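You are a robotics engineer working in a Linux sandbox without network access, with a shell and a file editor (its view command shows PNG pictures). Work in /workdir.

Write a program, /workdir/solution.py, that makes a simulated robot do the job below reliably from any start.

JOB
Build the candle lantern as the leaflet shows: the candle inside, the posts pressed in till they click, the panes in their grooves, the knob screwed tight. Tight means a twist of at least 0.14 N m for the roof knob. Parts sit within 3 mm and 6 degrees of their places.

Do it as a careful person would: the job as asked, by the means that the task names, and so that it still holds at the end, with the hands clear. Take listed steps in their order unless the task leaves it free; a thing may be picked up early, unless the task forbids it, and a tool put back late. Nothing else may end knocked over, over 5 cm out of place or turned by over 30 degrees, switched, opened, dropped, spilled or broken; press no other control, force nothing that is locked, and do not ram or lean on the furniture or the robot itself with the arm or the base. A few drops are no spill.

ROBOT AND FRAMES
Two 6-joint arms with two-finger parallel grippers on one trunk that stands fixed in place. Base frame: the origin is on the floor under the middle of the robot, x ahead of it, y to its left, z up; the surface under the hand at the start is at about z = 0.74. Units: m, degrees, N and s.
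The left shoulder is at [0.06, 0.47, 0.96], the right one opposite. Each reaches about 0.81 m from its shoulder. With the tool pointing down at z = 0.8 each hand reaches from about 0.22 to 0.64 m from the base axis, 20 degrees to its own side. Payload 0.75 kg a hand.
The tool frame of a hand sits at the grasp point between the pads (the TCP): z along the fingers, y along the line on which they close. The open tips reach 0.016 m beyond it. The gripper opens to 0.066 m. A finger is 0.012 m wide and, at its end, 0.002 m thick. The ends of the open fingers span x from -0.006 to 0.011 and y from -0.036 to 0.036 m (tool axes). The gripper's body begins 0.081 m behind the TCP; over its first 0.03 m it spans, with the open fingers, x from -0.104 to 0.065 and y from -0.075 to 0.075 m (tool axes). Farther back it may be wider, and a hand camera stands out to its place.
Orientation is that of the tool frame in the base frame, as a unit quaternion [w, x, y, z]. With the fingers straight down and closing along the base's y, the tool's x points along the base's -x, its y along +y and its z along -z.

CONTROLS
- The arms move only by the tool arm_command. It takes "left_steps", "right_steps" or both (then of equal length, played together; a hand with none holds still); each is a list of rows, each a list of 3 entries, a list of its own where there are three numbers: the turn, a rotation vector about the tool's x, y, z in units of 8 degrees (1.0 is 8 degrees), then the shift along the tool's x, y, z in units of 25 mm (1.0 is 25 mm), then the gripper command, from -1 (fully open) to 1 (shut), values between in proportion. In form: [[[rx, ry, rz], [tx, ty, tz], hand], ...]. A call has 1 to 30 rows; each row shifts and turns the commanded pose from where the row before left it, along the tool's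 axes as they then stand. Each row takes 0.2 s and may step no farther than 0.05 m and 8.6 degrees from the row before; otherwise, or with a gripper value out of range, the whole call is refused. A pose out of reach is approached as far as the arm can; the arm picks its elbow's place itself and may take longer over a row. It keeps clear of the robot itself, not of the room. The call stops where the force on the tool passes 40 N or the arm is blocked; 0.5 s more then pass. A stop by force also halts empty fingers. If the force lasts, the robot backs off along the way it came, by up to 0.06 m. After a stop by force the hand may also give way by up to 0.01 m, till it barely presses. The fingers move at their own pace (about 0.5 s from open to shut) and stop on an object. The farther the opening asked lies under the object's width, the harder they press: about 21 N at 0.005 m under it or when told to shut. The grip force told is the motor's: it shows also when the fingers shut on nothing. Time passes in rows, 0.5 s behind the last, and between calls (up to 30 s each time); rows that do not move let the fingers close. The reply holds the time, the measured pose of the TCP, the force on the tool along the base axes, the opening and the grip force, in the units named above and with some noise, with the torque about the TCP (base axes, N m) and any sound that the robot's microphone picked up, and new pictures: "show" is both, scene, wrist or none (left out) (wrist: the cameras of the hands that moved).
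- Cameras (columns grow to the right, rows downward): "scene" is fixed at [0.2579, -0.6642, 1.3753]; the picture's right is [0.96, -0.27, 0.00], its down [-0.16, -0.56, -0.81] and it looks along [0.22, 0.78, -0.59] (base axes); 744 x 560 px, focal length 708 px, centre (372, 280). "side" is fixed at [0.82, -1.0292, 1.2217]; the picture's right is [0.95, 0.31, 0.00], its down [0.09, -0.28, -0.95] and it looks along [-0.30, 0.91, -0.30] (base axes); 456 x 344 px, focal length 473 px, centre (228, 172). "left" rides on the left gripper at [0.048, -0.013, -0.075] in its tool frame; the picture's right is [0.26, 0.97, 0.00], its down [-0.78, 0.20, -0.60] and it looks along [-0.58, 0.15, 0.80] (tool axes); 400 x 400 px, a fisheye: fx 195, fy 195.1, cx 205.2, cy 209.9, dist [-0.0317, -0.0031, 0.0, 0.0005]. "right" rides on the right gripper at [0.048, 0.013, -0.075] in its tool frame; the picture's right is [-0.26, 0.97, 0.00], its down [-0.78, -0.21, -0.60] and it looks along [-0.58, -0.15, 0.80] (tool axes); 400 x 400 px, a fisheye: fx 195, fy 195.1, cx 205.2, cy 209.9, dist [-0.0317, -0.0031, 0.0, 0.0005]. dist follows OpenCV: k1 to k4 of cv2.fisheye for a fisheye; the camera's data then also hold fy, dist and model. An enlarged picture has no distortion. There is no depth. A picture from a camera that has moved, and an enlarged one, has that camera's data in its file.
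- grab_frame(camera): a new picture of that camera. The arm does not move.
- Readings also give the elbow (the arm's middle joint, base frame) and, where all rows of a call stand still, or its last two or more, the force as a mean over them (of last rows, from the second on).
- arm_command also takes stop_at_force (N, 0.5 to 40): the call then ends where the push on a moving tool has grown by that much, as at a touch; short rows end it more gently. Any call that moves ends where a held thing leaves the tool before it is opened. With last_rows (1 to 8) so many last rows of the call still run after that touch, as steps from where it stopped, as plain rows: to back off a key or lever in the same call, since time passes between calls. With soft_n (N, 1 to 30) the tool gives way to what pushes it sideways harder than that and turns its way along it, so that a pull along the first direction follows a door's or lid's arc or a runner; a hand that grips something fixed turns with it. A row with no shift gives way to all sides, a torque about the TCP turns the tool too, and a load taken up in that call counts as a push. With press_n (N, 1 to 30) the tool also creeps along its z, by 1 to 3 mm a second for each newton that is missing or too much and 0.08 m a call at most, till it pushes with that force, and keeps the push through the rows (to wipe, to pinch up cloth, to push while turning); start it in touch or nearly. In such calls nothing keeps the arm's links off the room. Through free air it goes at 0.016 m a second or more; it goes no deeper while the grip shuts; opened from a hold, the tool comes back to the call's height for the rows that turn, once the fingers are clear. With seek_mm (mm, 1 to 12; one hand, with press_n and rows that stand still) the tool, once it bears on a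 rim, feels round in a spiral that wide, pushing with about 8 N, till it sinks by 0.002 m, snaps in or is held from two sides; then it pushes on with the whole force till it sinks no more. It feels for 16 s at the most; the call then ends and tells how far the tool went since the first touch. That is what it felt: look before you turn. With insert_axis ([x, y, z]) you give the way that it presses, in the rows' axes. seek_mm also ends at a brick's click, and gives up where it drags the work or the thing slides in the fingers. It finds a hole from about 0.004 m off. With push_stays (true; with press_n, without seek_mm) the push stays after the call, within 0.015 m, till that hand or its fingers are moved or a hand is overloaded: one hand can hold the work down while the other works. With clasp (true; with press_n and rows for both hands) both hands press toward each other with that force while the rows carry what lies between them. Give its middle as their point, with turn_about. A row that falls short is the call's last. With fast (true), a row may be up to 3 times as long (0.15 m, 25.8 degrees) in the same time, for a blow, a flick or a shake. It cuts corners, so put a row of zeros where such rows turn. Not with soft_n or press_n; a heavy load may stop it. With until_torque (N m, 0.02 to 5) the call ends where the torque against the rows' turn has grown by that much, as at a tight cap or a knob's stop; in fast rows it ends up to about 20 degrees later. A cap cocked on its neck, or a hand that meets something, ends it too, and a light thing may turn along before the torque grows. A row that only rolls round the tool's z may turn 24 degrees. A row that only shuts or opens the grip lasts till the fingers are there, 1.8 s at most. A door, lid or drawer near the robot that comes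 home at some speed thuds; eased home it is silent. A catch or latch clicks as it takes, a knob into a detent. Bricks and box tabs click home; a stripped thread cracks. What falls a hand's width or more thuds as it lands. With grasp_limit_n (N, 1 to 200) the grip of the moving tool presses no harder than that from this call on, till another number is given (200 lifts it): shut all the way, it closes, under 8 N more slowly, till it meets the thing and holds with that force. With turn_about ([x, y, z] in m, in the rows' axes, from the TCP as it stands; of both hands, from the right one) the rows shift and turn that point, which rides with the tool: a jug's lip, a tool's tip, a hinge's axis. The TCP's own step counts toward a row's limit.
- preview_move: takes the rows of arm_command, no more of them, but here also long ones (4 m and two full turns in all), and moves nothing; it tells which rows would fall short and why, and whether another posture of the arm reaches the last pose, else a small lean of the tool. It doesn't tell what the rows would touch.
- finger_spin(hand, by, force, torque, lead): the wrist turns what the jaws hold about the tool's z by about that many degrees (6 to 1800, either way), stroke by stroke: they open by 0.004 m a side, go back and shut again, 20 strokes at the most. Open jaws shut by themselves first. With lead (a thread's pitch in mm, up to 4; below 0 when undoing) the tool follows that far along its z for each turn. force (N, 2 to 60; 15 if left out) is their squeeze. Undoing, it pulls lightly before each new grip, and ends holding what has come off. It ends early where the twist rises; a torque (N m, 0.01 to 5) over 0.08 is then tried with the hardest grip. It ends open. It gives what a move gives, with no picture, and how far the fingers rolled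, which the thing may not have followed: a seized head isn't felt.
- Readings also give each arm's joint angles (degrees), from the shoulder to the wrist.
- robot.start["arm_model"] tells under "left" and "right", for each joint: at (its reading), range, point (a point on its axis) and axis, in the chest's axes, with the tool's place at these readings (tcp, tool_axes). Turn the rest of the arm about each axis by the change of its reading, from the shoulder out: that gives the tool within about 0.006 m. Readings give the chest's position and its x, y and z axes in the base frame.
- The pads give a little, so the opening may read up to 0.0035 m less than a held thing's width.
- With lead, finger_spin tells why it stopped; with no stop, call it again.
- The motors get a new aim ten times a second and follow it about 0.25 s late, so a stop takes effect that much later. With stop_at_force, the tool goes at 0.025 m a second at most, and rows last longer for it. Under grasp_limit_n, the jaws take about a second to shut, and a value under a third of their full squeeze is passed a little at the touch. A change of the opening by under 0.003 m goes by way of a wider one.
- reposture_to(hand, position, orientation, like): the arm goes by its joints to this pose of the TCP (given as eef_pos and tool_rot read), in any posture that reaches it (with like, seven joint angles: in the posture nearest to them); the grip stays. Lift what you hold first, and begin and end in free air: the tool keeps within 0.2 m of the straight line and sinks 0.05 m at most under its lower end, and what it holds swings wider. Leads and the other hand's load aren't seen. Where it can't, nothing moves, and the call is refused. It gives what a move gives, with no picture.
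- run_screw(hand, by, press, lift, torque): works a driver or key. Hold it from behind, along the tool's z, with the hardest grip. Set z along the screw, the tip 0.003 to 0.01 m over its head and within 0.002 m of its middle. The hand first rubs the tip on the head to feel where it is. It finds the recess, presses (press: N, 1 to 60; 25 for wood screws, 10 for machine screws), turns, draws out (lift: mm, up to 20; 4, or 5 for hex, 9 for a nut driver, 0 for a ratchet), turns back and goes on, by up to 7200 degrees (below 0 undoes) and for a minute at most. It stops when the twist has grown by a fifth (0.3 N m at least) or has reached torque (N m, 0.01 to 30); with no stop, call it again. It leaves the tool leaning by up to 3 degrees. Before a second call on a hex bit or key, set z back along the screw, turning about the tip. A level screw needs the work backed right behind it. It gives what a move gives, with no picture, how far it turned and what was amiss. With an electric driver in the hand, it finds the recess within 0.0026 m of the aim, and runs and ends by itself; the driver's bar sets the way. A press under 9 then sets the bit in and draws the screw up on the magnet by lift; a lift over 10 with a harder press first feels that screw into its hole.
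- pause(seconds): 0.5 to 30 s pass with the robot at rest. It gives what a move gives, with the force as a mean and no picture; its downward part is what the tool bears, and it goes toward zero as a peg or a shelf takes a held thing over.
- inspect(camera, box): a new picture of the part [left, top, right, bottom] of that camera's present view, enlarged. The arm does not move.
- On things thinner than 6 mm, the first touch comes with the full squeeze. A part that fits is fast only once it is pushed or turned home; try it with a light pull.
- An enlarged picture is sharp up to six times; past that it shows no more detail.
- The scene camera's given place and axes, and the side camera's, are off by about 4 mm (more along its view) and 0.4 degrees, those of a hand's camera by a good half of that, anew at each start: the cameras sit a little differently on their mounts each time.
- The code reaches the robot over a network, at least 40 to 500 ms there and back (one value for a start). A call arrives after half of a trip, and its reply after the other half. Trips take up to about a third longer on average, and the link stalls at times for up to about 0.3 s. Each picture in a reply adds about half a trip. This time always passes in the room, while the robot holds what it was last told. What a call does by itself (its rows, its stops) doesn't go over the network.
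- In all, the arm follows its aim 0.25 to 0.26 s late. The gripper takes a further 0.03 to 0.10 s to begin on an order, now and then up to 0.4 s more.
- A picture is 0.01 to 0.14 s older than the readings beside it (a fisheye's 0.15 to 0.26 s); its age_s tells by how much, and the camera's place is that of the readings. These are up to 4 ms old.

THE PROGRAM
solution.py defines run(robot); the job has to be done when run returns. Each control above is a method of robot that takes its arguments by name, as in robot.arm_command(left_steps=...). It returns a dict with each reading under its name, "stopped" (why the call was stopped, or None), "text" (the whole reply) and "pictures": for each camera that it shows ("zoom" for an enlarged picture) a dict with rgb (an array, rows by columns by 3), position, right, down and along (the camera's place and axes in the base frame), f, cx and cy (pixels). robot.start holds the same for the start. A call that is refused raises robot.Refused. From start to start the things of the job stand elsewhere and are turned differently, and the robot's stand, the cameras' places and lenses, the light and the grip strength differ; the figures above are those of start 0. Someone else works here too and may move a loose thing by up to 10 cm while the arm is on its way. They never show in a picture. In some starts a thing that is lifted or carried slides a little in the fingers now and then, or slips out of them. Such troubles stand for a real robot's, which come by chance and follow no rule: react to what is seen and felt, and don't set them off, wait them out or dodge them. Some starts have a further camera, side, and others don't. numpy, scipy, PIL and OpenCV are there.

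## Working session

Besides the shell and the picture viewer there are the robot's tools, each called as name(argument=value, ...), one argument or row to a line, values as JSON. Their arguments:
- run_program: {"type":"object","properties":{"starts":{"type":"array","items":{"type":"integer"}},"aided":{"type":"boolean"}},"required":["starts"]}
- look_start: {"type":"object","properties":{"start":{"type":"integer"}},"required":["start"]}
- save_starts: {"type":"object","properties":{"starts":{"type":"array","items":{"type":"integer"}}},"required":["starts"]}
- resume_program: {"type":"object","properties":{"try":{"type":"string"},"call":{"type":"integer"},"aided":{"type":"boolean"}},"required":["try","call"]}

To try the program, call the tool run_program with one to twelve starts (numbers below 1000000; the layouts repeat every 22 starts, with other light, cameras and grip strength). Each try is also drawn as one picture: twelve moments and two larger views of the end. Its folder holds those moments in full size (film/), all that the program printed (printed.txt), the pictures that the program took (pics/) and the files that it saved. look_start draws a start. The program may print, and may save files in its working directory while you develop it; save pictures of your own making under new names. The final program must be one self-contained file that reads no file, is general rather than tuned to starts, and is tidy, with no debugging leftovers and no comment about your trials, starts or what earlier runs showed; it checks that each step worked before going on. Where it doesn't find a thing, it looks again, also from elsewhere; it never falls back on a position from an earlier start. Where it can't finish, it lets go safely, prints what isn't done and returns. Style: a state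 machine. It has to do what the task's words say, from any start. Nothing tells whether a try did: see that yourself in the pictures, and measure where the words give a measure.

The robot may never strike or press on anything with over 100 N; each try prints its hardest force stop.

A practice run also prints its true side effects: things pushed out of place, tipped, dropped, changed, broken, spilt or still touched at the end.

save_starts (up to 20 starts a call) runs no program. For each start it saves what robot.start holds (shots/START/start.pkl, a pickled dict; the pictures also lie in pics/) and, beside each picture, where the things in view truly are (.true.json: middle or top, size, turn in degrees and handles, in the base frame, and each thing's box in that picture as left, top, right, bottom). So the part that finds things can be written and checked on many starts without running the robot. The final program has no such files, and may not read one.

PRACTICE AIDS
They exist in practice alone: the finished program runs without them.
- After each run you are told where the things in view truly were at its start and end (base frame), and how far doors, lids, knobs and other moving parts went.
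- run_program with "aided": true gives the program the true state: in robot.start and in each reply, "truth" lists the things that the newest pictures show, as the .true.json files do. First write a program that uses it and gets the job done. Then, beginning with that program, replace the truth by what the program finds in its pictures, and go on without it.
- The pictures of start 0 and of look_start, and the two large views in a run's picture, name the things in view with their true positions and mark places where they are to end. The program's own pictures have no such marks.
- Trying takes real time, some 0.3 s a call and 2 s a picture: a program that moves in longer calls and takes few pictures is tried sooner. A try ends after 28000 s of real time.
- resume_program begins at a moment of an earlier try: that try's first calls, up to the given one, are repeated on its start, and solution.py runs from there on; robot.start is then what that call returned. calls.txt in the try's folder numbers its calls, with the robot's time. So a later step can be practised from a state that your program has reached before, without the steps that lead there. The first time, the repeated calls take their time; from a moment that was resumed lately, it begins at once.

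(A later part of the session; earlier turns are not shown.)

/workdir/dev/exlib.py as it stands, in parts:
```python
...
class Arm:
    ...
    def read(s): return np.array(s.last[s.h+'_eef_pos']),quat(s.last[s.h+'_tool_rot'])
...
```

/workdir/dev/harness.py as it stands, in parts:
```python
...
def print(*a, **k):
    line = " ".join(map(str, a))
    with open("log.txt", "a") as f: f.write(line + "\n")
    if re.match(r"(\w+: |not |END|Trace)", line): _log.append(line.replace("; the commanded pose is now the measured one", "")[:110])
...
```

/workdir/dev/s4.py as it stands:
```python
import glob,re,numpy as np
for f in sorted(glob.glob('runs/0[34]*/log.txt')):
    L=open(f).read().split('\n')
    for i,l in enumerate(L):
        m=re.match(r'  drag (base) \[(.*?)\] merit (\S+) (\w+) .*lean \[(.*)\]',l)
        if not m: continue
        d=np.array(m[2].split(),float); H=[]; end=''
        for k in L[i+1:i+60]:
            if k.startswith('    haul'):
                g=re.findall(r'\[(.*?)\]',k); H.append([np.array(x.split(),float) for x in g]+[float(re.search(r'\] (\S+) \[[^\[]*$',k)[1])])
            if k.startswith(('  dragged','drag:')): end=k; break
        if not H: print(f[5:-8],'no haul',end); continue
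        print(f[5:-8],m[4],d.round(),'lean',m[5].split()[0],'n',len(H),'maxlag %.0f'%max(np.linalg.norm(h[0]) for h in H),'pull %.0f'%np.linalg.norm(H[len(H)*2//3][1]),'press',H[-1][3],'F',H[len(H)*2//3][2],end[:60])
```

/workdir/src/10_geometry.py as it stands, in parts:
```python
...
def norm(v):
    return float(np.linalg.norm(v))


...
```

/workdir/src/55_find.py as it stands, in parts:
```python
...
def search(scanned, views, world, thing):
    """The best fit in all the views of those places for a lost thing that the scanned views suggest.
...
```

```bash
cd /workdir && sed -i "s/+\[float(re.search(r'\\\\\] (\\\\S+) \\\\\[\[^\\\\\[\]\*\$',k)\[1\])\]/+[(re.findall(r'\\\\] ([\\\\d.]+) \\\\[',k) or ['?'])[-1]]/" dev/s4.py && python3 dev/s4.py; sed -n 105,135p src/20_shapes.py; grep -h "  knob " runs/037_start7[0-9]/log.txt | head -20; for f in runs/03[467]*/log.txt runs/043*/log.txt; do awk -v f=$f '/plan knob seat/{a=$5; m=$4} /-- screw/{if(a)print f,a,m; a=""}' $f; done | awk '{print $2,$3}' | sort | tr '\n' ';'
```

```text
031_start15 left [-108.   54.    0.] lean -19.6 n 1 maxlag 4 pull 0 press ? F [ 13.9 -13.9  -2.4] drag: the left arm stopped in row 2 (left hand): the held th
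031_start15 left [-88.  42.   0.] lean -19.6 n 9 maxlag 10 pull 15 press ? F [13.  -8.1 -0.9]   dragged, off [ 3.4284  4.8223 -0.3108]
031_start16 right [-249.  -41.  -45.] lean 36.8 n 1 maxlag 6 pull 0 press ? F [15.9 18.  -3.7] drag: the right arm stopped in row 2 (right hand): the held 
031_start16 right [-245.  -37.  -45.] lean 36.8 n 1 maxlag 6 pull 0 press ? F [13.6 13.7 -3.4] drag: the right arm stopped in row 2 (right hand): the held 
031_start16 right [-244.  -35.  -45.] lean 36.8 n 1 maxlag 6 pull 0 press ? F [14.4 15.2 -3.3] drag: the right arm stopped in row 2 (right hand): the held 
031_start16 right [-242.  -31.  -45.] lean 28.6 n 1 maxlag 5 pull 0 press ? F [18.6 18.3 -6.1] drag: the right arm stopped in row 2 (right hand): the held 
031_start16 no haul drag: the base is not where it was
031_start16 left [-162.  -32.  -45.] lean -0. n 22 maxlag 22 pull 20 press ? F [13.6 -3.4  3.2]   dragged, off [13.0513 11.8782  4.1096]
031_start3 left [-163.  -35.    0.] lean 0. n 17 maxlag 23 pull 20 press ? F [12.3 -6.  -3.1]   dragged, off [ 3.9863  2.9662 -1.0971]
031_start5 left [-65.  52.  45.] lean -0. n 1 maxlag 3 pull 0 press ? F [ 14.2 -14.3  -4.3] drag: the left arm stopped in row 3 (left hand): the held th
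031_start5 left [-61.  48.  45.] lean -0. n 2 maxlag 6 pull 1 press ? F [ 12.9 -14.   -1.1] drag: the left arm stopped in row 3 (left hand): the held th
031_start5 left [-54.  44.  30.] lean -0. n 2 maxlag 5 pull 1 press ? F [ 14.8 -14.6   0.1] drag: the left arm stopped in row 3 (left hand): the held th
031_start5 left [-59.  35.  30.] lean -0. n 2 maxlag 7 pull 1 press ? F [ 14.2 -13.1   0. ] drag: the left arm stopped in row 3 (left hand): the held th
031_start5 left [-36.  27.  30.] lean 0. n 8 maxlag 6 pull 7 press ? F [12.6 -8.  -1.7]   dragged, off [ 5.4827  7.2289 -4.5812]
031_start6 left [-64.  45.   0.] lean -0. n 3 maxlag 5 pull 2 press ? F [ 15.5 -13.7  -5.8] drag: the left arm stopped in row 2 (left hand): the held th
031_start6 left [-37.  33.   0.] lean -0. n 2 maxlag 4 pull 1 press ? F [ 13.1 -14.8  -4.4] drag: the left arm stopped in row 2 (left hand): the held th
031_start6 left [-24.   9.   0.] lean -0. n 7 maxlag 9 pull 8 press ? F [10.2 -7.8  0.5]   dragged, off [ 6.0147  3.5022 -1.7018]
031_start7 right [-79.  -2. -15.] lean 0. n 9 maxlag 17 pull 20 press ? F [13.6  4.6 -0.6]   dragged, off [ 5.4566 -1.5861 -3.6093]
031_start7 right [-5.  2.  0.] lean 0. n 3 maxlag 5 pull 3 press ? F [ 4.4  3.3 -5.4]   dragged, off [ 2.7592 -2.2916  0.1864]
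031_start7 right [-3.  2.  0.] lean 0. n 1 maxlag 3 pull 0 press ? F [ -3.4 -11.4   3.1]   dragged, off [ 1.9252 -1.9723 -0.2232]
031_start7 right [-2.  2.  0.] lean 0. n 1 maxlag 3 pull 0 press ? F [ -4.9 -14.9   5.1]   dragged, off [ 1.325  -3.0687  0.0112]
031_start7 right [-1.  3.  0.] lean 0. n 1 maxlag 3 pull 0 press ? F [ -5.2 -12.9   6.4]   dragged, off [ 0.8727 -2.6173 -0.0438]
031_start7 right [-1.  3.  0.] lean 0. n 1 maxlag 2 pull 0 press ? F [ -4.  -10.5   3. ]   dragged, off [ 0.0092 -2.8347 -0.1294]
031_start7 right [-0.  3.  0.] lean 0. n 1 maxlag 3 pull 0 press ? F [ -6.4 -15.7   5.4]   dragged, off [ 0.0444 -2.7202 -0.0892]
031_start7 right [-0.  3.  0.] lean 0. n 1 maxlag 2 pull 0 press ? F [ -5.1 -13.4   5. ]   dragged, off [ 0.0927 -2.7807 -0.0077]
032_start15 left [-109.   53.    0.] lean -19.6 n 12 maxlag 10 pull 15 press 8.7 F [14.1 -8.1 -0.2]   dragged, off [-1.5215 -0.5169 -0.2839]
032_start16 left [-249.  -41.  -45.] lean -0. n 29 maxlag 23 pull 20 press 10.1 F [15.1 -5.3  2.9]   dragged, off [20.701  12.6955  3.5603]
032_start3 left [-163.  -36.    0.] lean 0. n 21 maxlag 29 pull 20 press 6.0 F [16.3 -7.3  4.2]   dragged, off [8.681  6.8989 0.8865]
032_start5 left [-64.  53. -45.] lean -0. n 12 maxlag 4 pull 6 press 6.0 F [ 17.  -12.4   0.8]   dragged, off [ 0.4286 -4.0118  6.8561]
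032_start6 left [-64.  55.   0.] lean -0. n 8 maxlag 5 pull 4 press 6.0 F [ 14.9 -13.7   2.4]   dragged, off [ 4.843  -2.2128  1.8634]
032_start7 right [-79.  -2. -15.] lean 0. n 12 maxlag 19 pull 20 press 6.1 F [10.  -0.9  5.9]   dragged, off [ 9.6055 -3.9826 -3.5317]
032_start7 right [-10.   4.   0.] lean 0. n 5 maxlag 10 pull 8 press 6.0 F [ 6.9  1.7 11.8]   dragged, off [ 7.7411 -5.0315 -0.101 ]
032_start7 right [-8.  5.  0.] lean 0. n 5 maxlag 10 pull 8 press 6.0 F [ 1.4 -9.3 10.2]   dragged, off [ 7.1735 -5.5267 -0.0771]
032_start7 right [-7.  6.  0.] lean 0. n 5 maxlag 9 pull 8 press 6.0 F [ 2.7 -5.5 13. ]   dragged, off [ 7.7214 -5.8474 -0.1637]
032_start7 right [-8.  6.  0.] lean 0. n 5 maxlag 9 pull 8 press 6.0 F [ 2.6 -5.7 10.4]   dragged, off [ 7.8912 -5.9604 -0.1535]
032_start7 right [-8.  6.  0.] lean 0. n 5 maxlag 10 pull 8 press 6.0 F [7.7 3.8 1.1]   dragged, off [ 7.7655 -5.8801 -0.1361]
032_start7 right [-8.  6.  0.] lean 0. n 5 maxlag 10 pull 9 press 6.0 F [ 5.  -1.   6.5]   dragged, off [ 7.8488 -6.1669 -0.0204]
032_start7 right [-18.   6.  15.] lean 0. n 8 maxlag 11 pull 11 press 6.0 F [  1.7 -12.1   9.1]   dragged, off [ 9.126  -9.3752 -5.2299]
033_start10 left [-189.   41.    0.] lean -0. n 19 maxlag 14 pull 20 press 6.0 F [14.8 -5.1  0. ]   dragged, off [-4.8333  0.7208  0.3095]
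033_start12 no haul drag: the roof is not where it was
033_start12 right [-88.  64. -30.] lean 28.6 n 7 maxlag 43 pull 20 press 6.9 F [  4.6 -13.2  11.1]   dragged, off [ 70.1281 -54.1897  12.8206]
033_start12 left [-61.  53. -15.] lean -0. n 9 maxlag 6 pull 8 press 6.1 F [ 13.6 -13.5   4. ]   dragged, off [-1.489   0.3118  0.2183]
033_start13 left [-132.  -27.    0.] lean -0. n 18 maxlag 21 pull 20 press 8.6 F [14.8 -2.4  6.1]   dragged, off [9.5291 8.4506 2.1621]
033_start16 left [-249.  -41.  -45.] lean -0. n 30 maxlag 23 pull 20 press 6.0 F [13.6 -1.3  3.4]   dragged, off [10.7376 10.2293  2.6727]
033_start6 left [-64.  55.   0.] lean -0. n 9 maxlag 4 pull 5 press 6.0 F [ 13.3 -11.3   0.3]   dragged, off [-2.2228  3.3636  1.395 ]
033_start7 right [-79.  -1. -15.] lean 0. n 13 maxlag 20 pull 20 press 7.6 F [10.3  1.8  4.3]   dragged, off [ 2.2429 -3.9189 -3.2885]
033_start9 left [-229.  -44.    0.] lean -19.6 n 24 maxlag 32 pull 20 press 6.8 F [13.6 -3.6 -0.3]   dragged, off [-1.0997  4.8804  0.851 ]
034_start24 left [-62.  25.  30.] lean 0. n 10 maxlag 9 pull 12 press 6.0 F [13.4 -8.9 -0.1]   dragged, off [-3.6558  3.7194 -2.6572]
034_start33 left [-89.  44.   0.] lean -0. n 11 maxlag 9 pull 14 press 6.0 F [15.8 -9.9  1.8]   dragged, off [-2.0172  0.1211 -0.7678]
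034_start36 left [-138.   10.  -15.] lean -0. n 14 maxlag 16 pull 20 press 6.0 F [12.  -5.8 -0.1]   dragged, off [-2.769   2.4573  0.7895]
034_start38 left [-249.  -42.  -45.] lean -0. n 30 maxlag 24 pull 20 press 6.0 F [14.4 -4.3  0.8]   dragged, off [13.821  10.1077  3.5394]
034_start39 left [-34.  76.  30.] lean -9.9 n 11 maxlag 3 pull 5 press 6.0 F [  7.3 -10.3  -1. ]   dragged, off [-2.3545  1.1618 -3.4288]
034_start40 left [-78.  66.   0.] lean -0. n 11 maxlag 5 pull 5 press 6.7 F [ 12.6 -11.8  -0.5]   dragged, off [-1.7044  0.7256 -1.9207]
034_start51 right [-79.  -2. -15.] lean 0. n 13 maxlag 18 pull 20 press 6.0 F [13.5  7.1  0. ]   dragged, off [ 2.876  -3.4096 -3.1132]
034_start63 left [-210.  -41.    0.] lean -0. n 25 maxlag 21 pull 20 press 6.8 F [12.3 -6.9 -3.5]   dragged, off [-1.4608  5.1228 -0.1457]
036_start24 left [-72.  15.  15.] lean 0. n 13 maxlag 13 pull 20 press 6.0 F [13.6 -6.9 -0.1]   dragged, off [-1.8219  7.1808 -0.8462]
036_start63 left [-203.  -32.    0.] lean -0. n 24 maxlag 23 pull 20 press 10.9 F [12.2 -5.3 -0.9]   dragged, off [7.3509 6.7104 1.6631]
036_start66 left [-35.  67.  15.] lean -0. n 9 maxlag 4 pull 6 press 6.0 F [  9.9 -15.2   2.2]   dragged, off [-3.7017 -0.5953 -3.6865]
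036_start67 left [-166.   11.    0.] lean -0. n 21 maxlag 21 pull 20 press 6.0 F [15.7 -6.   3.9]   dragged, off [1.6838 5.4    0.8557]
036_start69 left [-133.  -35.    0.] lean 0. n 15 maxlag 24 pull 20 press 6.0 F [13.2 -7.   2.5]   dragged, off [-4.2859  1.3137 -1.6515]
036_start71 left [-65.  53.  45.] lean -0. n 13 maxlag 5 pull 7 press 6.0 F [ 14.  -12.2   2.4]   dragged, off [ 3.728  -0.4855 -5.6797]
036_start81 left [-109.   51.    0.] lean -19.6 n 12 maxlag 9 pull 16 press 6.0 F [13.9 -7.2 -1.1]   dragged, off [-5.44   -0.0081 -0.3644]
037_start71 left [-65.  53. -45.] lean -0. n 13 maxlag 4 pull 6 press 6.0 F [ 16.4 -11.8   1.3]   dragged, off [-4.1248 -1.7905  2.6379]
037_start72 left [-62.  46.   0.] lean -0. n 9 maxlag 4 pull 7 press 6.0 F [ 15.2 -11.   -0.4]   dragged, off [-0.1695  2.8995  1.0434]
037_start73 right [-77.  -3. -15.] lean 0. n 13 maxlag 19 pull 20 press 6.0 F [15.6  6.4  3.4]   dragged, off [ 5.9834 -7.4987 -1.5258]
037_start73 right [-16.   7.   0.] lean 0. n 7 maxlag 19 pull 18 press 6.0 F [12.6  1.9  5.1]   dragged, off [10.0874 -5.4301 -1.1193]
037_start75 left [-239.  -42.    0.] lean -19.6 n 29 maxlag 29 pull 20 press 12.0 F [13.9 -3.5 -0.2]   dragged, off [-0.4778 10.4175 -0.6154]
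037_start76 left [-178.   50.   15.] lean -28.6 n 19 maxlag 12 pull 20 press 6.0 F [15.4 -5.8  3.7]   dragged, off [-3.6391 -0.1299 -0.4684]
037_start77 left [-89.  42.   0.] lean -0. n 10 maxlag 8 pull 12 press 6.0 F [16.3 -8.5  1.2]   dragged, off [-2.0891  1.4723  0.3343]
037_start78 right [-86.  65. -30.] lean 28.6 n 17 maxlag 36 pull 20 press 6.2 F [  2.7 -19.3  11.5]   dragged, off [19.5446 -8.4858 -2.573 ]
037_start79 left [-132.  -28.    0.] lean -0. n 18 maxlag 21 pull 20 press 6.0 F [15.1 -3.   2.2]   dragged, off [5.4271 8.0847 2.1604]
037_start80 left [-138.    9.  -15.] lean -0. n 14 maxlag 19 pull 20 press 6.0 F [10.3 -2.3  0. ]   dragged, off [-1.3771  2.3986  0.7309]
037_start82 left [-249.  -43.  -45.] lean -0. n 30 maxlag 23 pull 20 press 6.0 F [15.  -6.4 -2.1]   dragged, off [-0.2811  0.6823  0.5996]
037_start83 left [-34.  76.  30.] lean -9.9 n 11 maxlag 3 pull 5 press 7.4 F [ 10.2 -12.9   0.6]   dragged, off [-1.5285 -1.0881 -4.1047]
043_start108 right [-172.    2.  -15.] lean 28.6 n 21 maxlag 20 pull 20 press 12.0 F [15.   5.1  4.3]   dragged, off [18.6951 -8.4811 -4.4407]
043_start109 right [-258.  134.   15.] lean 36.8 n 21 maxlag 39 pull 20 press 6.1 F [12.1 -5.9  8.8] drag: the right arm stopped in row 4 (right hand): the arm w
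043_start109 right [-84.  94.   0.] lean 19.6 n 5 maxlag 42 pull 17 press 6.9 F [ -1.2 -19.2  18.2]   dragged, off [ 82.1067 -85.1721  -3.4911]
043_start109 right [-83.  85.  15.] lean 19.6 n 5 maxlag 38 pull 14 press 7.0 F [15.4 -1.4  5.1] drag: the right arm stopped in row 4 (right hand): the arm w
043_start109 right [-68.  87.  15.] lean 19.6 n 3 maxlag 27 pull 7 press 6.0 F [ -8.4 -22.1  20.3] drag: the right arm stopped in row 3 (right hand): the force
043_start86 right [-174.   -0.  -15.] lean 28.6 n 22 maxlag 18 pull 20 press 12.0 F [11.4  3.7  0.3]   dragged, off [12.7878 -6.7341 -3.5498]
043_start87 right [-249.  146.    0.] lean 28.6 n 19 maxlag 43 pull 20 press 8.7 F [15.  -4.4  5.8]   dragged, off [  92.6795 -111.6467   -2.9949]
043_start87 right [-104.  102.   15.] lean 19.6 n 8 maxlag 42 pull 20 press 6.1 F [ 9.9 -6.9 11.8]   dragged, off [ 66.9226 -92.7166 -12.5113]
043_start87 right [-68.  93.  15.] lean 19.6 n 5 maxlag 38 pull 16 press 6.9 F [ -3.5 -22.7  16. ] drag: the right arm stopped in row 4 (right hand): the arm w
043_start87 right [-66.  84.  15.] lean 19.6 n 5 maxlag 36 pull 14 press 6.0 F [ -4.4 -22.9  17.5] drag: the right arm stopped in row 4 (right hand): the arm w
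043_start90 left [-63.  26.  30.] lean 0. n 10 maxlag 8 pull 12 press 6.0 F [12.7 -7.7 -1.9]   dragged, off [-4.5135  4.8078 -2.3884]
            return 1.0
        return min((points @ planes[:, :3].T + planes[:, 3]).max(axis=1).min() for planes in self.solids)


CORNERS = ((1, 1), (-1, 1), (-1, -1), (1, -1))
POST_SPAN = 44.0
BASE_TOP = 24.0
RECESS_DEPTH = 4.0
SOCKET_FLOOR = 3.0
POST_TOP = 102.0
TENON = 12.0
FRAME_TOP = 12.0
SPIGOT = 7.0
CHIMNEY_TOP = 55.0
STUD_TOP = 64.0
KNOB_TOP = 23.0
RACK_SPAN = 30.0
RACK_TOP = 20.0
SLOTS = (-60.0, -20.0, 20.0, 60.0)
SLOT_FLOOR = 6.0


def base_shape():
    s = Shape(4.0)
    s.rectangle(66, 66, BASE_TOP, trim=7)
    s.rectangle(66, 66, 0, trim=7, weight=0.4)
    s.circle(23.7, BASE_TOP)
    for sx, sy in CORNERS:
        s.rectangle(5.3, 5.3, BASE_TOP, (sx * POST_SPAN, sy * POST_SPAN), trim=2, spacing=2)
    s.block(66, 62, 0, BASE_TOP)
    s.block(62, 66, 0, BASE_TOP)
  knob 0.98 0.65 100 [-0.04  0.06  5.74] [-0.12 -0.06 -0.  ]
  knob 0.96 0.65 99 [ 0.02 -0.04  4.8 ] [-0.12 -0.03 -0.  ]
  knob 0.94 0.66 100 [ 0.02 -0.16  3.92] [-0.05 -0.03 -0.  ]
  knob 0.92 0.65 97 [-0.03  0.16  2.95] [-0.14 -0.08 -0.  ]
  knob 0.95 0.66 101 [-0.06  0.02  2.06] [-0.1  -0.05 -0.  ]
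  knob 0.92 0.62 96 [-0.06 -0.01  1.3 ] [-0.13 -0.04 -0.  ]
  knob 0.96 0.66 99 [ 0.01 -0.05  0.66] [-0.13 -0.04 -0.  ]
  knob 0.91 0.71 104 [ 0.11 -0.04  5.7 ] [-0.09  0.1  -0.  ]
  knob 0.95 0.72 107 [ 0.16 -0.03  4.68] [-0.1   0.08 -0.  ]
  knob 0.97 0.7 104 [0.19 0.01 3.91] [-0.07  0.08 -0.  ]
  knob 0.96 0.72 106 [ 0.18 -0.02  2.98] [-0.1   0.08 -0.  ]
  knob 0.96 0.72 105 [ 0.13 -0.1   1.85] [-0.09  0.08 -0.  ]
  knob 0.97 0.7 108 [ 0.14 -0.04  1.13] [-0.09  0.08 -0.  ]
  knob 0.84 0.72 104 [ 0.24 -0.03  0.47] [-0.02  0.06 -0.  ]
  knob 0.95 0.71 107 [-0.07 -0.06  5.48] [-0.09  0.12 -0.  ]
  knob 0.89 0.68 107 [-0.1  -0.03  4.66] [-0.14  0.09  0.  ]
  knob 0.91 0.7 107 [-0.14 -0.03  3.67] [-0.17  0.1   0.  ]
  knob 0.97 0.69 107 [-0.16 -0.06  2.7 ] [-0.13  0.07 -0.  ]
  knob 0.91 0.69 107 [-0.11 -0.11  1.84] [-0.09  0.11  0.  ]
  knob 0.95 0.7 107 [-0.16 -0.02  0.89] [-0.1   0.09 -0.  ]
left 0.28;left 0.48;left 0.48;left 0.72;left 0.73;left 0.75;left 0.76;left 0.76;left 0.77;left 0.77;left 0.78;left 0.79;left 0.81;left 0.83;left 0.84;left 0.87;left 0.96;left 0.97;left 0.97;left 0.99;left 1.0;left 1.0;left 1.0;left 1.0;left 1.0;right 0.27;right 0.53;right 1.0;
```

```bash
cd /workdir && grep -H "is not where it was" runs/03[3-7]*/log.txt runs/043*/log.txt | sed 's/runs\///; s/\/log.txt//' ; echo; grep -H -B1 -A3 "retry: post" runs/043_start86/log.txt | cut -d/ -f3- | cut -c9-200 | head -50; sed -n 255,282p runs/043_start87/log.txt | cut -c1-200
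```

```text
033_start12:drag: the roof is not where it was
033_start16:fetch: the socket is not where it was
034_start33:fetch: the socket is not where it was
034_start63:align: the base is not where it was
034_start63:align: the base is not where it was
034_start63:align: the base is not where it was
036_start63:fetch: the knob is not where it was
036_start66:fetch: the candle is not where it was
036_start71:fetch: the socket is not where it was
036_start81:fetch: the roof is not where it was
037_start75:fetch: the socket is not where it was
037_start76:fetch: the knob is not where it was
037_start76:fetch: the knob is not where it was
043_start108:align: the base is not where it was
043_start108:align: the base is not where it was
043_start92:fetch: the roof is not where it was

  lower 3.0 push 6: [ 6.18  1.27 12.33] [ 0.65 -1.17  0.01] [ 5.  -8.4 17.5] 17.3
retry: post 1
-- align #204 t=506.1
  track base 0.88 0.69 339 [-0.05  0.    0.31] [-0.01  0.03  0.01]
  hold 0.8 0.65 236 [ 0.81  0.64 -1.54] [ 0.02  1.48 -0.03] 17.3

  lower 3.0 push 6: [ 4.05  1.82 13.23] [ 0.56 -1.09 -0.11] [-3.9  4.5  7.6] 17.3
retry: post 2
-- align #215 t=520.6
  track base 0.91 0.7 324 [-0.07 -0.08  0.4 ] [0.   0.03 0.26]
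  hold 0.77 0.65 236 [ 0.63  0.92 -1.73] [-0.05  1.71  0.05] 17.3

  lower 3.0 push 6: [ 4.91  2.83 13.15] [ 0.8  -1.14  0.05] [ 1.2 -1.3 15.2] 17.3
retry: post 3
-- align #229 t=540.3
  track base 0.86 0.66 345 [-0.26 -0.06  0.38] [-0.01  0.02  0.02]
  hold 0.86 0.67 234 [ 0.59 -0.46 -0.25] [-0.03  1.16 -0.08] 17.3

  lower 3.0 push 6: [ 3.84  1.14 12.35] [ 0.61 -1.08 -0.11] [-2.7  2.7 15.4] 17.3
retry: post 4
-- align #245 t=562.6
  track base 0.83 0.66 337 [ 0.2  -0.31  0.24] [ 0.02  0.02 -0.05]
  hold 0.71 0.64 236 [ 2.28 -0.64 -1.49] [-0.71  2.1   0.11] 17.3
    settle 2 [-1.9  1.8 -1.9] [ -55.  -54.  108.   32.   34. -103.] [-0.21  0.82 -0.33  0.41  0.47 -0.79] [ 2.3 -3.4 -0.3]
    settle 3 [0.8 0.  0.2] [ -55.  -54.  108.   31.   35. -103.] [-0.22  0.83 -0.33  0.33  0.5  -0.82] [-0.6 -0.2 -1.5]
  pinch candle miss [0.8 0.  0.2] opening 37.6
  hold 0.96 0.7 135 [-0.08  1.02 -1.21] [ 0.06 -0.56 -0.03] 37.6
-- carry #314 t=696.6
-- align #316 t=707.9
  track base 0.96 0.73 266 [-0.45  0.17 -0.24] [0.03 0.03 0.07]
  hold 0.89 0.65 134 [ 0.36  0.14 -0.97] [ 0.06 -0.11 -0.02] 37.6
  track base 0.92 0.73 243 [ 0.7  -0.23  0.08] [ 0.02  0.02 -0.04]
  hold 0.9 0.65 135 [ 0.38  0.16 -1.3 ] [ 0.09 -0.03 -0.03] 37.6
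  aligned 0.73 [ 0.2   0.41 -1.23] off [-0.15 -0.43 20.23] [ 0.24  0.05 -0.03]
-- insert #319 t=709.9
  lower 0.0 push None: [0.13 0.09 2.95] [-0.06  0.04 -0.11] [ 1.6 -0.3  0.6] 37.6
  lower 0.0 push 6: [ 0.28 -0.18  0.64] [-0.11 -0.18 -0.22] [-0.9  0.6  8.6] 37.6
-- release #321 t=714.8
  track base 0.98 0.73 291 [-0.97 -0.87  0.03] [ 0.    0.02 -0.04]
  seated 0.85 132 [ 1.27 -0.57  1.18] [-1.87 -3.22  0.  ] match 0.67
release: the candle does not sit right
== state 325 recover t=719.8 cpu=138
  review base 0.69 2507 [0.32 0.69 0.11] [-0.04  0.01  0.09]
  review frame 0.69 817 [ 0.11 -0.14 -0.01] [-0.02  0.01  0.13]
  review roof 0.66 2260 [-0.22  0.13 -0.21] [-0.    0.01 -0.18]
  review post rack 0.65 3072 [-0.3   0.21 -0.  ] [0.   0.03 0.01]
  review pane rack 0.57 1491 [-0.12  0.02  0.36] [-0.05 -0.03 -0.13]
  review knob 0.48 714 [ 0.27  0.28 -0.08] [ 0. -0.  0.]
  seek candle 0.69 703 [-0.35  0.86  0.95] [ 0.52 -0.29  0.07]
== state 344 decide t=760.8 cpu=139
-- fetch #344 t=760.8
```

```bash
cd /workdir && awk '/plan post seat/{c++} c==1' runs/043_start86/log.txt | cut -c1-200 | head -100
```

```text
  plan post seat 0.81 left [321.2 202.9 834.0] yaw -3.0 lean [ 9.9 -0.5] -> [374.3 -34.3 838.0] yaw -94.4 lean [-0.8 -9.9]
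  track post rack 0.93 0.63 765 [-0.48 -0.43 -0.04] [-0.01  0.02 -0.01]
  other base 0.59 292
  other frame 0.55 62
  other pane rack 0.41 168
    settle 2 [ 0.5 -0.3 -1.5] [-50. -72. 104.  11.  52. -48.] [ 0.06  1.01 -0.65  0.12  0.41  0.07] [-1.2  2.1 -1.8]
  pinch post miss [ 0.4 -0.4 -0.7] opening 17.3
  hold 0.99 0.73 132 [-0.67  0.77 -0.07] [ 0.4  -0.17 -0.07] 17.3
-- carry #192 t=481.1
-- align #194 t=492.7
  track base 0.89 0.69 338 [ 0.39 -0.21  0.17] [0.   0.01 0.03]
  hold 0.91 0.67 232 [ 0.15  1.11 -0.42] [ 0.51  0.38 -0.09] 17.3
    settle 2 [ 0.  -0.2  1.2] [-57. -28.  37.  -4.  73.  43.] [ 0.09  1.27 -1.28  0.39  0.93  0.09] [-8.6 13.  -0.2]
  track base 0.87 0.71 316 [-0.02 -0.13  0.55] [-0.02  0.01  0.06]
  hold 0.91 0.66 233 [ 0.58  0.93 -0.65] [ 0.61  0.25 -0.05] 17.3
  aligned 0.5 [0.08 0.27 0.79] off [ 0.24 -0.03 17.21] [-0.13 -0.14  0.3 ]
-- insert #201 t=499.0
  lower 3.0 push None: [ 5.94  1.74 12.52] [ 0.65 -1.01  0.  ] [-1.9  2.7  9. ] 17.3
  lower 3.0 push 6: [ 6.18  1.27 12.33] [ 0.65 -1.17  0.01] [ 5.  -8.4 17.5] 17.3
retry: post 1
-- align #204 t=506.1
  track base 0.88 0.69 339 [-0.05  0.    0.31] [-0.01  0.03  0.01]
  hold 0.8 0.65 236 [ 0.81  0.64 -1.54] [ 0.02  1.48 -0.03] 17.3
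    settle 2 [ 0.9 -1.2  6.6] [-56. -27.  37.  -5.  72.  44.] [ 0.04  2.22 -1.28  0.31  0.85 -0.13] [ 6.4 -9.5 -2.5]
    settle 3 [ 0.5 -0.9  3.9] [-56. -28.  38.  -5.  71.  44.] [ 0.03  2.4  -1.2   0.34  0.8  -0.11] [ 6.  -8.2 -1.5]
  track base 0.87 0.7 313 [ 0.15 -0.05  0.26] [ 0.02  0.03 -0.13]
  hold 0.82 0.64 236 [ 0.95  0.78 -1.57] [ 0.04  1.59 -0.05] 17.3
  aligned 0.44 [0.05 0.01 1.52] off [ 0.04 -0.03 16.48] [-0.07  0.12  0.1 ]
-- insert #212 t=513.5
  lower 3.0 push None: [ 3.35  1.66 13.31] [ 0.4  -0.77 -0.22] [ 3.9 -4.8  2.9] 17.3
  lower 3.0 push 6: [ 4.05  1.82 13.23] [ 0.56 -1.09 -0.11] [-3.9  4.5  7.6] 17.3
retry: post 2
-- align #215 t=520.6
  track base 0.91 0.7 324 [-0.07 -0.08  0.4 ] [0.   0.03 0.26]
  hold 0.77 0.65 236 [ 0.63  0.92 -1.73] [-0.05  1.71  0.05] 17.3
   slid? 0.87 0.68 [-0.29  1.1  -1.57] [0.18 2.91 0.01]
  track base 0.87 0.67 330 [0.17 0.16 0.35] [ 0.    0.02 -0.15]
  hold 0.92 0.68 232 [0.1  0.1  0.16] [-0.03  0.25 -0.06] 17.3
    settle 2 [-0.1 -1.1 -2.6] [-56. -29.  41.  -6.  69.  45.] [ 0.02  2.43 -1.12  0.32  0.86 -0.07] [ 0.9 -1.1 -0.8]
    settle 3 [-0.7  0.9 -3.7] [-56. -29.  40.  -7.  69.  45.] [ 0.02  2.32 -1.15  0.32  0.89 -0.07] [-4.6  6.9 -2.6]
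    settle 4 [-0.6  1.1 -3.8] [-56. -29.  40.  -7.  69.  45.] [ 0.02  2.21 -1.22  0.31  0.93 -0.06] [ 1.5 -2.2 -0.2]
    settle 5 [-1.1  1.4 -5. ] [-56. -29.  40.  -7.  69.  45.] [ 0.03  2.07 -1.36  0.31  1.   -0.06] [-1.1  1.2 -0.2]
    settle 6 [-1.2  0.4 -1.6] [-56. -29.  41.  -6.  68.  45.] [ 0.05  1.98 -1.38  0.34  0.96 -0.05] [ 4.  -5.  -0.3]
  aligned 0.35 [-1.17  0.38 -1.59] off [ 1.44  1.31 19.59] [ 0.28 -0.18  0.  ]
-- insert #226 t=533.0
  lower 3.0 push None: [ 3.3   2.66 13.11] [ 0.61 -0.65  0.1 ] [ 1.5 -1.5  6.3] 17.3
  lower 3.0 push 6: [ 4.91  2.83 13.15] [ 0.8  -1.14  0.05] [ 1.2 -1.3 15.2] 17.3
retry: post 3
-- align #229 t=540.3
  track base 0.86 0.66 345 [-0.26 -0.06  0.38] [-0.01  0.02  0.02]
  hold 0.86 0.67 234 [ 0.59 -0.46 -0.25] [-0.03  1.16 -0.08] 17.3
    settle 2 [-0.3  0.6 -3.3] [-56. -30.  42.  -7.  68.  46.] [ 0.08  2.33 -1.42  0.32  0.98 -0.01] [ 5.6 -9.3 -1.2]
    settle 3 [-0.9  0.   0.5] [-56. -30.  43.  -7.  67.  46.] [ 0.08  2.33 -1.37  0.38  0.88 -0.02] [ 2.  -3.4 -1.9]
  track base 0.86 0.67 345 [0.03 0.29 0.22] [ 0.02  0.04 -0.02]
  hold 0.89 0.69 232 [ 1.08 -0.58 -0.12] [-0.04  1.22 -0.11] 17.3
    settle 2 [ 0.2  1.6 -3.1] [-56. -30.  42.  -7.  67.  46.] [ 0.06  2.07 -1.49  0.41  0.85 -0.11] [-0.5 -0.4  0.8]
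    settle 3 [ 0.1  0.9 -2.4] [-56. -30.  42.  -7.  67.  46.] [ 0.05  1.99 -1.55  0.39  0.88 -0.12] [ 0.4 -0.8  0.9]
    settle 4 [ 1.6 -0.9  0.7] [-56. -30.  43.  -7.  67.  46.] [ 0.03  1.98 -1.48  0.37  0.91 -0.1 ] [-3.4  5.  -1.3]
    settle 5 [-0.8 -0.9 -0.8] [-55. -30.  42.  -7.  67.  46.] [ 0.07  1.95 -1.49  0.38  0.95 -0.08] [ 2.1 -2.6 -0.7]
    settle 6 [-0.6 -1.  -0.9] [-55. -30.  42.  -7.  67.  46.] [ 0.1   1.9  -1.48  0.39  0.99 -0.06] [-3.5  5.4 -1.3]
  aligned 0.27 [-0.6  -1.02 -0.94] off [-2.05  1.22 18.94] [-0.09  0.03 -0.03]
-- insert #242 t=555.3
  lower 3.0 push None: [ 3.39  1.67 12.61] [ 0.66 -0.84  0.04] [ 1.4 -2.5  7.3] 17.3
  lower 3.0 push 6: [ 3.84  1.14 12.35] [ 0.61 -1.08 -0.11] [-2.7  2.7 15.4] 17.3
retry: post 4
-- align #245 t=562.6
  track base 0.83 0.66 337 [ 0.2  -0.31  0.24] [ 0.02  0.02 -0.05]
  hold 0.71 0.64 236 [ 2.28 -0.64 -1.49] [-0.71  2.1   0.11] 17.3
   slid? 0.92 0.68 [-1.31 -0.01  0.22] [-0.16  5.83 -0.  ]
    settle 2 [0.7 0.8 1.6] [-55. -33.  49. -12.  60.  49.] [ 0.08  2.25 -1.25  0.44  0.91 -0.08] [  8.9 -12.3  -1.8]
  track base 0.83 0.65 323 [-0.06 -0.16  0.3 ] [0.03 0.03 0.08]
  hold 0.88 0.68 227 [-0.08 -0.32  0.21] [-0.08 -0.06 -0.01] 17.3
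    settle 2 [-0.   0.6 -1.1] [-55. -33.  49. -12.  60.  49.] [ 0.06  2.11 -1.3   0.42  1.02 -0.04] [ 5.2 -7.2  0.3]
    settle 3 [-0.8  1.5 -2. ] [-55. -33.  49. -12.  61.  49.] [ 0.05  2.09 -1.4   0.42  1.03 -0.06] [ 5.8 -8.3 -0.6]
    settle 4 [-1.1  0.9 -0.8] [-55. -33.  49. -11.  60.  49.] [ 0.05  2.07 -1.43  0.44  0.96 -0.1 ] [ 7.7 -9.4 -0.9]
    settle 5 [ 0.7 -1.  -0. ] [-55. -33.  49. -12.  61.  49.] [ 0.05  2.06 -1.42  0.47  1.04 -0.09] [-5.8  6.7 -2.3]
    settle 6 [0.1 0.7 0.5] [-55. -33.  49. -12.  60.  49.] [ 0.05  2.07 -1.4   0.43  0.97 -0.1 ] [ 6.7 -9.6 -0.2]
  aligned 0.26 [0.05 0.7  0.54] off [ 0.91 -1.18 17.46] [ 0.02 -0.24  0.14]
-- insert #257 t=576.8
  lower 3.0 push None: [-0.53 -0.51  5.44] [ 0.03 -0.06  0.21] [-4.5  7.6 -2.4] 17.3
   #259 arm_command: heard: snap
  lower 0.0 push 14: [ 0.82 -0.08  1.04] [ 0.24 -0.23  0.01] [ 0.1  1.6 18.1] 17.3
-- release #259 t=582.4
  track base 0.91 0.67 300 [-0.21 -0.03  0.02] [ 0.02  0.02 -0.21]
  seated 1.0 197 [-0.43  0.08 -0.3 ] [0.02 0.03 0.26] match 0.62
== state 263 decide t=588.1 cpu=143
-- fetch #263 t=588.1
```

```bash
cd /workdir && grep -h "^retry" runs/03[467]*/log.txt runs/043*/log.txt | sort | uniq -c; grep -h "  plan .* seat" runs/03[467]*/log.txt runs/043*/log.txt | awk '{print $2}' | sort | uniq -c; grep -c "^retry" runs/03[467]*/log.txt runs/043*/log.txt | grep -v ":0" | tr '\n' ' '; cat > dev/s5.py <<'EOF'
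import glob,re,numpy as np
R={}
for f in sorted(glob.glob('runs/03[467]*/log.txt')+glob.glob('runs/043*/log.txt')):
    L=open(f).read().split('\n'); kind=None
    for i,l in enumerate(L):
        m=re.match(r'  plan (\w+) (\w+)',l)
        if m: kind=m[1] if m[2]=='seat' else None
        if l.startswith('-- insert') and kind:
            k=next((x for x in L[i+1:i+3] if x.startswith('  lower')),None)
            if k: R.setdefault(kind,[]).append(np.array(re.search(r'\[(.*?)\]',k)[1].split(),float))
for k,v in R.items():
    v=np.array(v); d=np.linalg.norm(v[:,:2],axis=1); print(k,len(v),np.percentile(d,[50,75,90,97]).round(2))
EOF
python3 dev/s5.py
```

```text
      3 retry: candle 1
      2 retry: frame 1
      1 retry: frame 2
      1 retry: knob 1
      6 retry: pane 1
      2 retry: pane 2
      1 retry: pane 3
      1 retry: pane 4
     11 retry: post 1
      3 retry: post 2
      1 retry: post 3
      1 retry: post 4
      2 retry: roof 1
      1 retry: roof 2
      1 retry: roof 3
      1 retry: roof 4
      1 retry: roof 5
     35 candle
     32 frame
     33 knob
    129 pane
    135 post
     33 roof
     39 socket
runs/034_start33/log.txt:2 runs/034_start38/log.txt:3 runs/034_start40/log.txt:1 runs/034_start51/log.txt:1 runs/034_start63/log.txt:4 runs/036_start69/log.txt:1 runs/036_start71/log.txt:8 runs/036_start81/log.txt:3 runs/037_start71/log.txt:2 runs/037_start73/log.txt:2 runs/037_start79/log.txt:1 runs/037_start80/log.txt:1 runs/037_start83/log.txt:2 runs/043_start108/log.txt:2 runs/043_start109/log.txt:2 runs/043_start86/log.txt:4 socket 34 [0.79 1.18 1.45 1.56]
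candle 37 [0.92 1.31 1.76 2.18]
post 151 [0.67 1.54 3.5  4.85]
pane 136 [0.75 1.15 1.52 7.  ]
frame 33 [0.78 1.09 1.45 2.01]
roof 36 [1.09 1.45 2.47 4.05]
knob 28 [0.49 0.78 1.08 1.41]
```

```bash
cd /workdir && for f in runs/03[467]*/log.txt runs/043*/log.txt; do awk '/plan knob seat/{a=1; n=0} /-- align/{if(a)b=1} /track base/{if(b){n++; if(n==2)t=$0}} /aligned/{if(b&&t){print t, "| shift",$2; t=""}} /-- insert/{a=0;b=0}' $f; done | cut -c14-120; grep -l "lower 6.0 push 4: \[1.01" runs/0[34]*/log.txt | xargs grep -A8 "lower 6.0 push 4: \[1.01" | cut -c1-160
```

```text
0.9 0.71 200 [-0.63  0.65 -0.28] [ 0.01 -0.02  0.08] | shift 0.42
0.97 0.71 162 [ 0.1  -0.18 -0.08] [-0.   -0.01  0.02] | shift 0.28
0.96 0.72 190 [ 0.19 -0.18 -0.03] [ 0.02 -0.    0.07] | shift 0.21
0.94 0.76 192 [ 0.23  0.03 -0.1 ] [-0.01  0.01 -0.02] | shift 0.42
0.87 0.73 227 [-0.04 -0.08 -0.02] [-0.01 -0.    0.17] | shift 0.31
0.95 0.64 168 [-0.09  0.02  0.15] [-0.02  0.01  0.16] | shift 0.51
0.95 0.65 165 [-0.12  0.1  -0.14] [-0.    0.01  0.13] | shift 0.2
0.88 0.67 255 [-0.12 -1.19  0.16] [ 0.02  0.01 -0.19] | shift 1.0
0.87 0.71 196 [-0.13  0.47  0.26] [-0.05 -0.    0.01] | shift 0.39
0.97 0.68 159 [-0.3  -0.06 -0.11] [-0.   -0.01  0.04] | shift 0.18
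0.97 0.67 164 [ 0.21 -0.23 -0.09] [-0.    0.01  0.07] | shift 0.23
0.95 0.71 164 [-0.35  0.34 -0.04] [-0.01 -0.01  0.06] | shift 0.07
0.97 0.66 166 [0.21 0.15 0.1 ] [0.01 0.02 0.06] | shift 0.35
0.95 0.71 199 [-0.08  0.33  0.  ] [-0.02  0.   -0.05] | shift 0.21
0.93 0.66 195 [-0.62  0.35 -0.33] [ 0.   -0.02  0.12] | shift 0.54
0.88 0.64 179 [ 0.12 -0.27 -0.17] [-0.04 -0.02 -0.11] | shift 0.32
0.95 0.68 164 [-0.12  0.34  0.03] [-0.01 -0.   -0.01] | shift 0.31
0.94 0.64 196 [-0.13  0.1  -0.22] [-0.    0.01  0.01] | shift 0.58
0.88 0.71 227 [-0.29  0.16 -0.1 ] [-0.02 -0.01  0.08] | shift 0.11
0.9 0.71 157 [-0.26 -0.03 -0.16] [-0.   -0.02  0.06] | shift 0.44
0.97 0.76 189 [-0.09  0.2  -0.14] [ 0.01 -0.01 -0.  ] | shift 0.09
0.98 0.68 167 [ 0.37  0.05 -0.14] [-0.    0.   -0.07] | shift 0.08
0.91 0.69 195 [-0.21 -0.08  0.01] [-0.01  0.01 -0.03] | shift 0.15
0.94 0.74 193 [-0.05  0.03  0.07] [-0.01  0.03  0.07] | shift 0.11
0.56 0.39 215 [2.97 5.44 0.06] [-0.    0.   -0.09] | shift 7.33
0.98 0.72 221 [ 0.31  0.18 -0.04] [ 0.    0.   -0.03] | shift 0.76
0.92 0.69 160 [-0.09 -0.2  -0.14] [-0.01  0.01  0.05] | shift 0.35
0.94 0.68 155 [-0.03 -0.19  0.09] [-0.02  0.01  0.02] | shift 0.04
  lower 6.0 push 4: [1.01 0.99 8.29] [-0.01 -0.05 -0.05] [ 1.1  1.2 -1.7] 25.7
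-- screw #565 t=1128.0
  stroke False q5 160 0.03 [ 4.5 10.6  4.1] 25.7
  track base 0.96 0.68 208 [-0.91 -1.07  0.02] [ 0.    0.   -0.42]
  knob 0.96 0.7 100 [0.11 0.19 5.33] [-0.01 -0.04 -0.  ]
  centred [ 0.4  0.1 -1.4]
  stroke False q5 159 0.04 [ 0.4 -0.6  0.6] 26.5
  track base 0.97 0.69 210 [0.55 0.97 0.05] [ 0.    0.   -1.28]
  knob 0.93 0.68 100 [0.07 0.19 4.56] [ 0.03 -0.04 -0.  ]
```

```bash
cd /workdir && cat src/55_find.py && cat dev/ed.py
```

```text
# ---------------------------------------------------------------- finding things

ON_TABLE = np.r_[0.01, 0.01, 0.3 * MM, 0.1 * DEG, 0.1 * DEG, 6 * DEG]
ASKEW = np.r_[5 * MM, 5 * MM, 5 * MM, 8 * DEG, 8 * DEG, 6 * DEG]
FOLDS = {"base": 4, "frame": 4, "roof": 4, "post rack": 4, "pane rack": 2}
PRESENT, FOUND = 0.36, 0.45
TILE = 0.075
TILES = [(x, y) for x in np.arange(0.27, 0.74, TILE) for y in np.arange(-0.31, 0.40, TILE)]


def alone(thing):
    return [(thing.shape, np.eye(4))]


def sits(fit, T):
    """Whether the fit shows a part resting level at T."""
    off = gap(T, fit.T)
    return fit.match > PRESENT and max(norm(off[:2]), abs(off[2])) < 4.5 * MM and norm(off[3:5]) < 3.5 * DEG


def seek(views, world, thing, T):
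    """The fit of a part that rests at T, or else stands near it, perhaps high or askew."""
    group, others = alone(thing), world.solids([thing])
    fit = refine(views, group, T, ASKEW, others)
    print("  seek", thing.kind, round(fit.match, 2), fit.count, fmt(gap(T, fit.T)))  #D
    if sits(fit, T):
        return Fit(T, fit.count, fit.support, fit.match)
    starts = [sweep(views, group, lifted(T, lift), 0.012, 0.0015, others=others)[0] for lift in (0.0, 0.005)]
    return max([fit] + [refine(views, group, start, ASKEW, others) for start in starts], key=lambda fit: fit.match)


def find(scanned, views, world, thing):
    """Looks for a lost thing on the table and in its nests, and puts it where it shows best."""
    may_lie, options = thing.kind in TOPPLED and thing.home is not None, []
    if thing.kind not in ("post", "pane"):
        for shape in [SHAPES[thing.kind]] + (TOPPLED[thing.kind][:1] if may_lie else []):
            thing.shape = shape
            options.append((search(scanned, views, world, thing), shape, None, PRESENT if may_lie else FOUND))
    thing.shape = SHAPES[thing.kind]
    for holder, local in thing.nests:
        if holder is None or not holder.root.lost:
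            options.append((seek(views, world, thing, holder.T @ local if holder else local), thing.shape, holder, PRESENT))
    print("  find", thing.kind, [(round(float(fit.match), 2), holder and holder.kind) for fit, _, holder, _ in options])  #D
    options = [(fit, shape, holder) for fit, shape, holder, least in options if fit.match > least]
    if options:
        fit, thing.shape, holder = max(options, key=lambda option: option[0].match)
        thing.unsure = may_lie and holder is None
        if thing.home is None or apart(fit.T, thing.T) > 0.03:
            thing.home = fit.T
        thing.put(fit.T if holder else on_table(place_of(fit.T)), holder)


def wick_score(view, shape, T):
    """How clearly the view shows a wick on a lying candle's top; middling as far as that is hidden."""
    wick, body = [(WICK, shape.stance)], [(shape, T)]
    share = len(Outline(view, wick, T, body)) / max(1, len(Outline(view, wick, T)))
    print("  wick", round(share, 2), round(sweep([view], wick, T, 0.002, 0.0003, others=body, blur=1)[1], 2))  #D
    return share * sweep([view], wick, T, 0.002, 0.0003, others=body, blur=1)[1] + (1 - share) * 0.25


def find_stance(views, world, thing):
    """Finds out from close views whether a round part stands or lies, and which way."""
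    others, options = world.solids([thing]), []
    for shape in [SHAPES[thing.kind], *TOPPLED[thing.kind]]:
        group = [(shape, np.eye(4))]
        for yaw in np.arange(0, 360, 15) * DEG if 0 < shape.tilt < 3 else [0.0]:
            fits = [refine([view], group, sweep([view], group, thing.T, 0.016, 0.001, [yaw], others, 2.5)[0], ON_TABLE, others)
                    for view in views]
            options.append((np.mean([fit.support + fit.match for fit in fits]), shape, max(fits, key=lambda fit: fit.support)))
        print("  stance", round(shape.tilt / DEG), max((round(float(s), 2), round(yaw_of(f.T) / DEG)) for s, o, f in options if o is shape))  #D
    score, shape, fit = max(options, key=lambda option: option[0])
    if score < 0.9:
        thing.lose()
        raise Trouble(f"the {thing.kind} cannot be made out on the table")
    thing.shape, thing.unsure = shape, False
    ways = [on_table(place_of(fit.T) + (0, 0, half)) for half in (0, math.pi)]
    lying_candle = thing.kind == "candle" and shape.tilt
    thing.put(max(ways, key=lambda T: sum(wick_score(view, shape, T) for view in views)) if lying_candle else ways[0])


def fair_share(group):
    """How many points of a group's outline must be in view for a match to be trusted."""
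    return 0.3 * sum(len(shape.points) for shape, _ in group)


def candidates(views, world, thing):
    """For each tile of the table, the free place where the thing's outline matches the pictures best; the best first."""
    group, _ = world.group(thing, panes=True)
    if thing.kind in FOLDS:
        step, blur, yaws = 0.005, 2.5, np.arange(0, 360 / FOLDS[thing.kind], 9) * DEG
    else:
        step, blur, yaws = 0.003, 1.5, np.arange(0, 360, 24) * DEG if thing.shape.tilt else [0.0]
    span = np.arange(step / 2, TILE, step) - TILE / 2
    found = []
    for tile in TILES:
        spots = np.array([(x, y) for x in span for y in span]) + tile
        for other in world.roots():
            spots = spots[box_distances(place_of(other.T), other.shape, spots) > thing.shape.corners.max(0)[:2].min() - 0.012]
        best = (0.0, None)
        for yaw in yaws if len(spots) else ():
            T = on_table((*tile, yaw))
            poses = np.repeat(T[None], len(spots), axis=0)
            poses[:, :2, 3] = spots
            scores = mean_scores([Outline(view, group, T) for view in views], poses, blur, fair_share(group))
            best = max(best, (scores.max(), poses[scores.argmax()]), key=lambda entry: entry[0])
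        found += [best] if best[0] > 0 else []
    return [T for _, T in sorted(found, key=lambda entry: -entry[0])]


def search(scanned, views, world, thing):
    """The best fit in all the views of those places for a lost thing that the scanned views suggest.

    Edges on the rim of a known thing do not count, and a place near where it was last seen counts for more.
    """
    group, others = world.group(thing, panes=True)
    yaws = np.arange(-4, 5, 4) * DEG if thing.kind in FOLDS or thing.shape.tilt else [0.0]
    fits = []
    for T in candidates(scanned, world, thing)[:12]:
        T, _ = sweep(scanned, group, T, 0.006, 0.0015, yaws)
        fit = refine(views, group, T, ON_TABLE, others, reaches=(3, 2))
        outlines = [Outline(view, group, fit.T, others, 4 * MM) for view in views]
        least = max(fair_share(group), 0.4 * sum(len(Outline(view, group, fit.T)) for view in views))
        if clearance([(thing.shape, fit.T)], others) > -3 * MM:
            near = thing.home is not None and apart(fit.T, thing.T) < 0.13
            fits.append(Fit(fit.T, fit.count, fit.support, mean_scores(outlines, [fit.T], 1, least)[0] + 0.06 * near))
    fits.sort(key=lambda fit: -fit.match)  #D
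    if fits: print("  search", thing.kind, "%.2f/%.2f" % (fits[0].match, max([0] + [f.match for f in fits if apart(f.T, fits[0].T) > 0.015])), show(fits[0].T))  #D
    return max(fits, key=lambda fit: fit.match, default=Fit(thing.T))


def near_edge(views, world):
    """The x of the table's near edge."""
    line = Shape()
    line.line((0, -250, 0), (0, 350, 0))
    xs = np.arange(0.17, min(thing.T[0, 3] for thing in world.roots()), 0.001)
    scores = []
    for part in np.array_split(xs, 8):
        poses = [on_table((x, 0, 0)) for x in part]
        outlines = [Outline(view, [(line, np.eye(4))], poses[len(poses) // 2], world.solids()) for view in views]
        scores += list(mean_scores(outlines, poses, 1))
    print("  edge", xs[np.argmax(scores)].round(3), np.round(np.max(scores), 2), np.round(np.max(np.array(scores)[np.abs(xs - xs[np.argmax(scores)]) > 0.008]), 2))  #D
    return float(xs[np.argmax(scores)])
def sub(p,*pairs):
    p='/workdir/'+p;s=open(p).read()
    for a,b in zip(pairs[::2],pairs[1::2]):
        assert a in s,(p,a)
        s=s.replace(a,b)
    open(p,'w').write(s)
def cut(p,a,b,new):
    p='/workdir/'+p;s=open(p).read();i=s.index(a);j=s.index(b,i) if b else len(s);open(p,'w').write(s[:i]+new+s[j:])
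```

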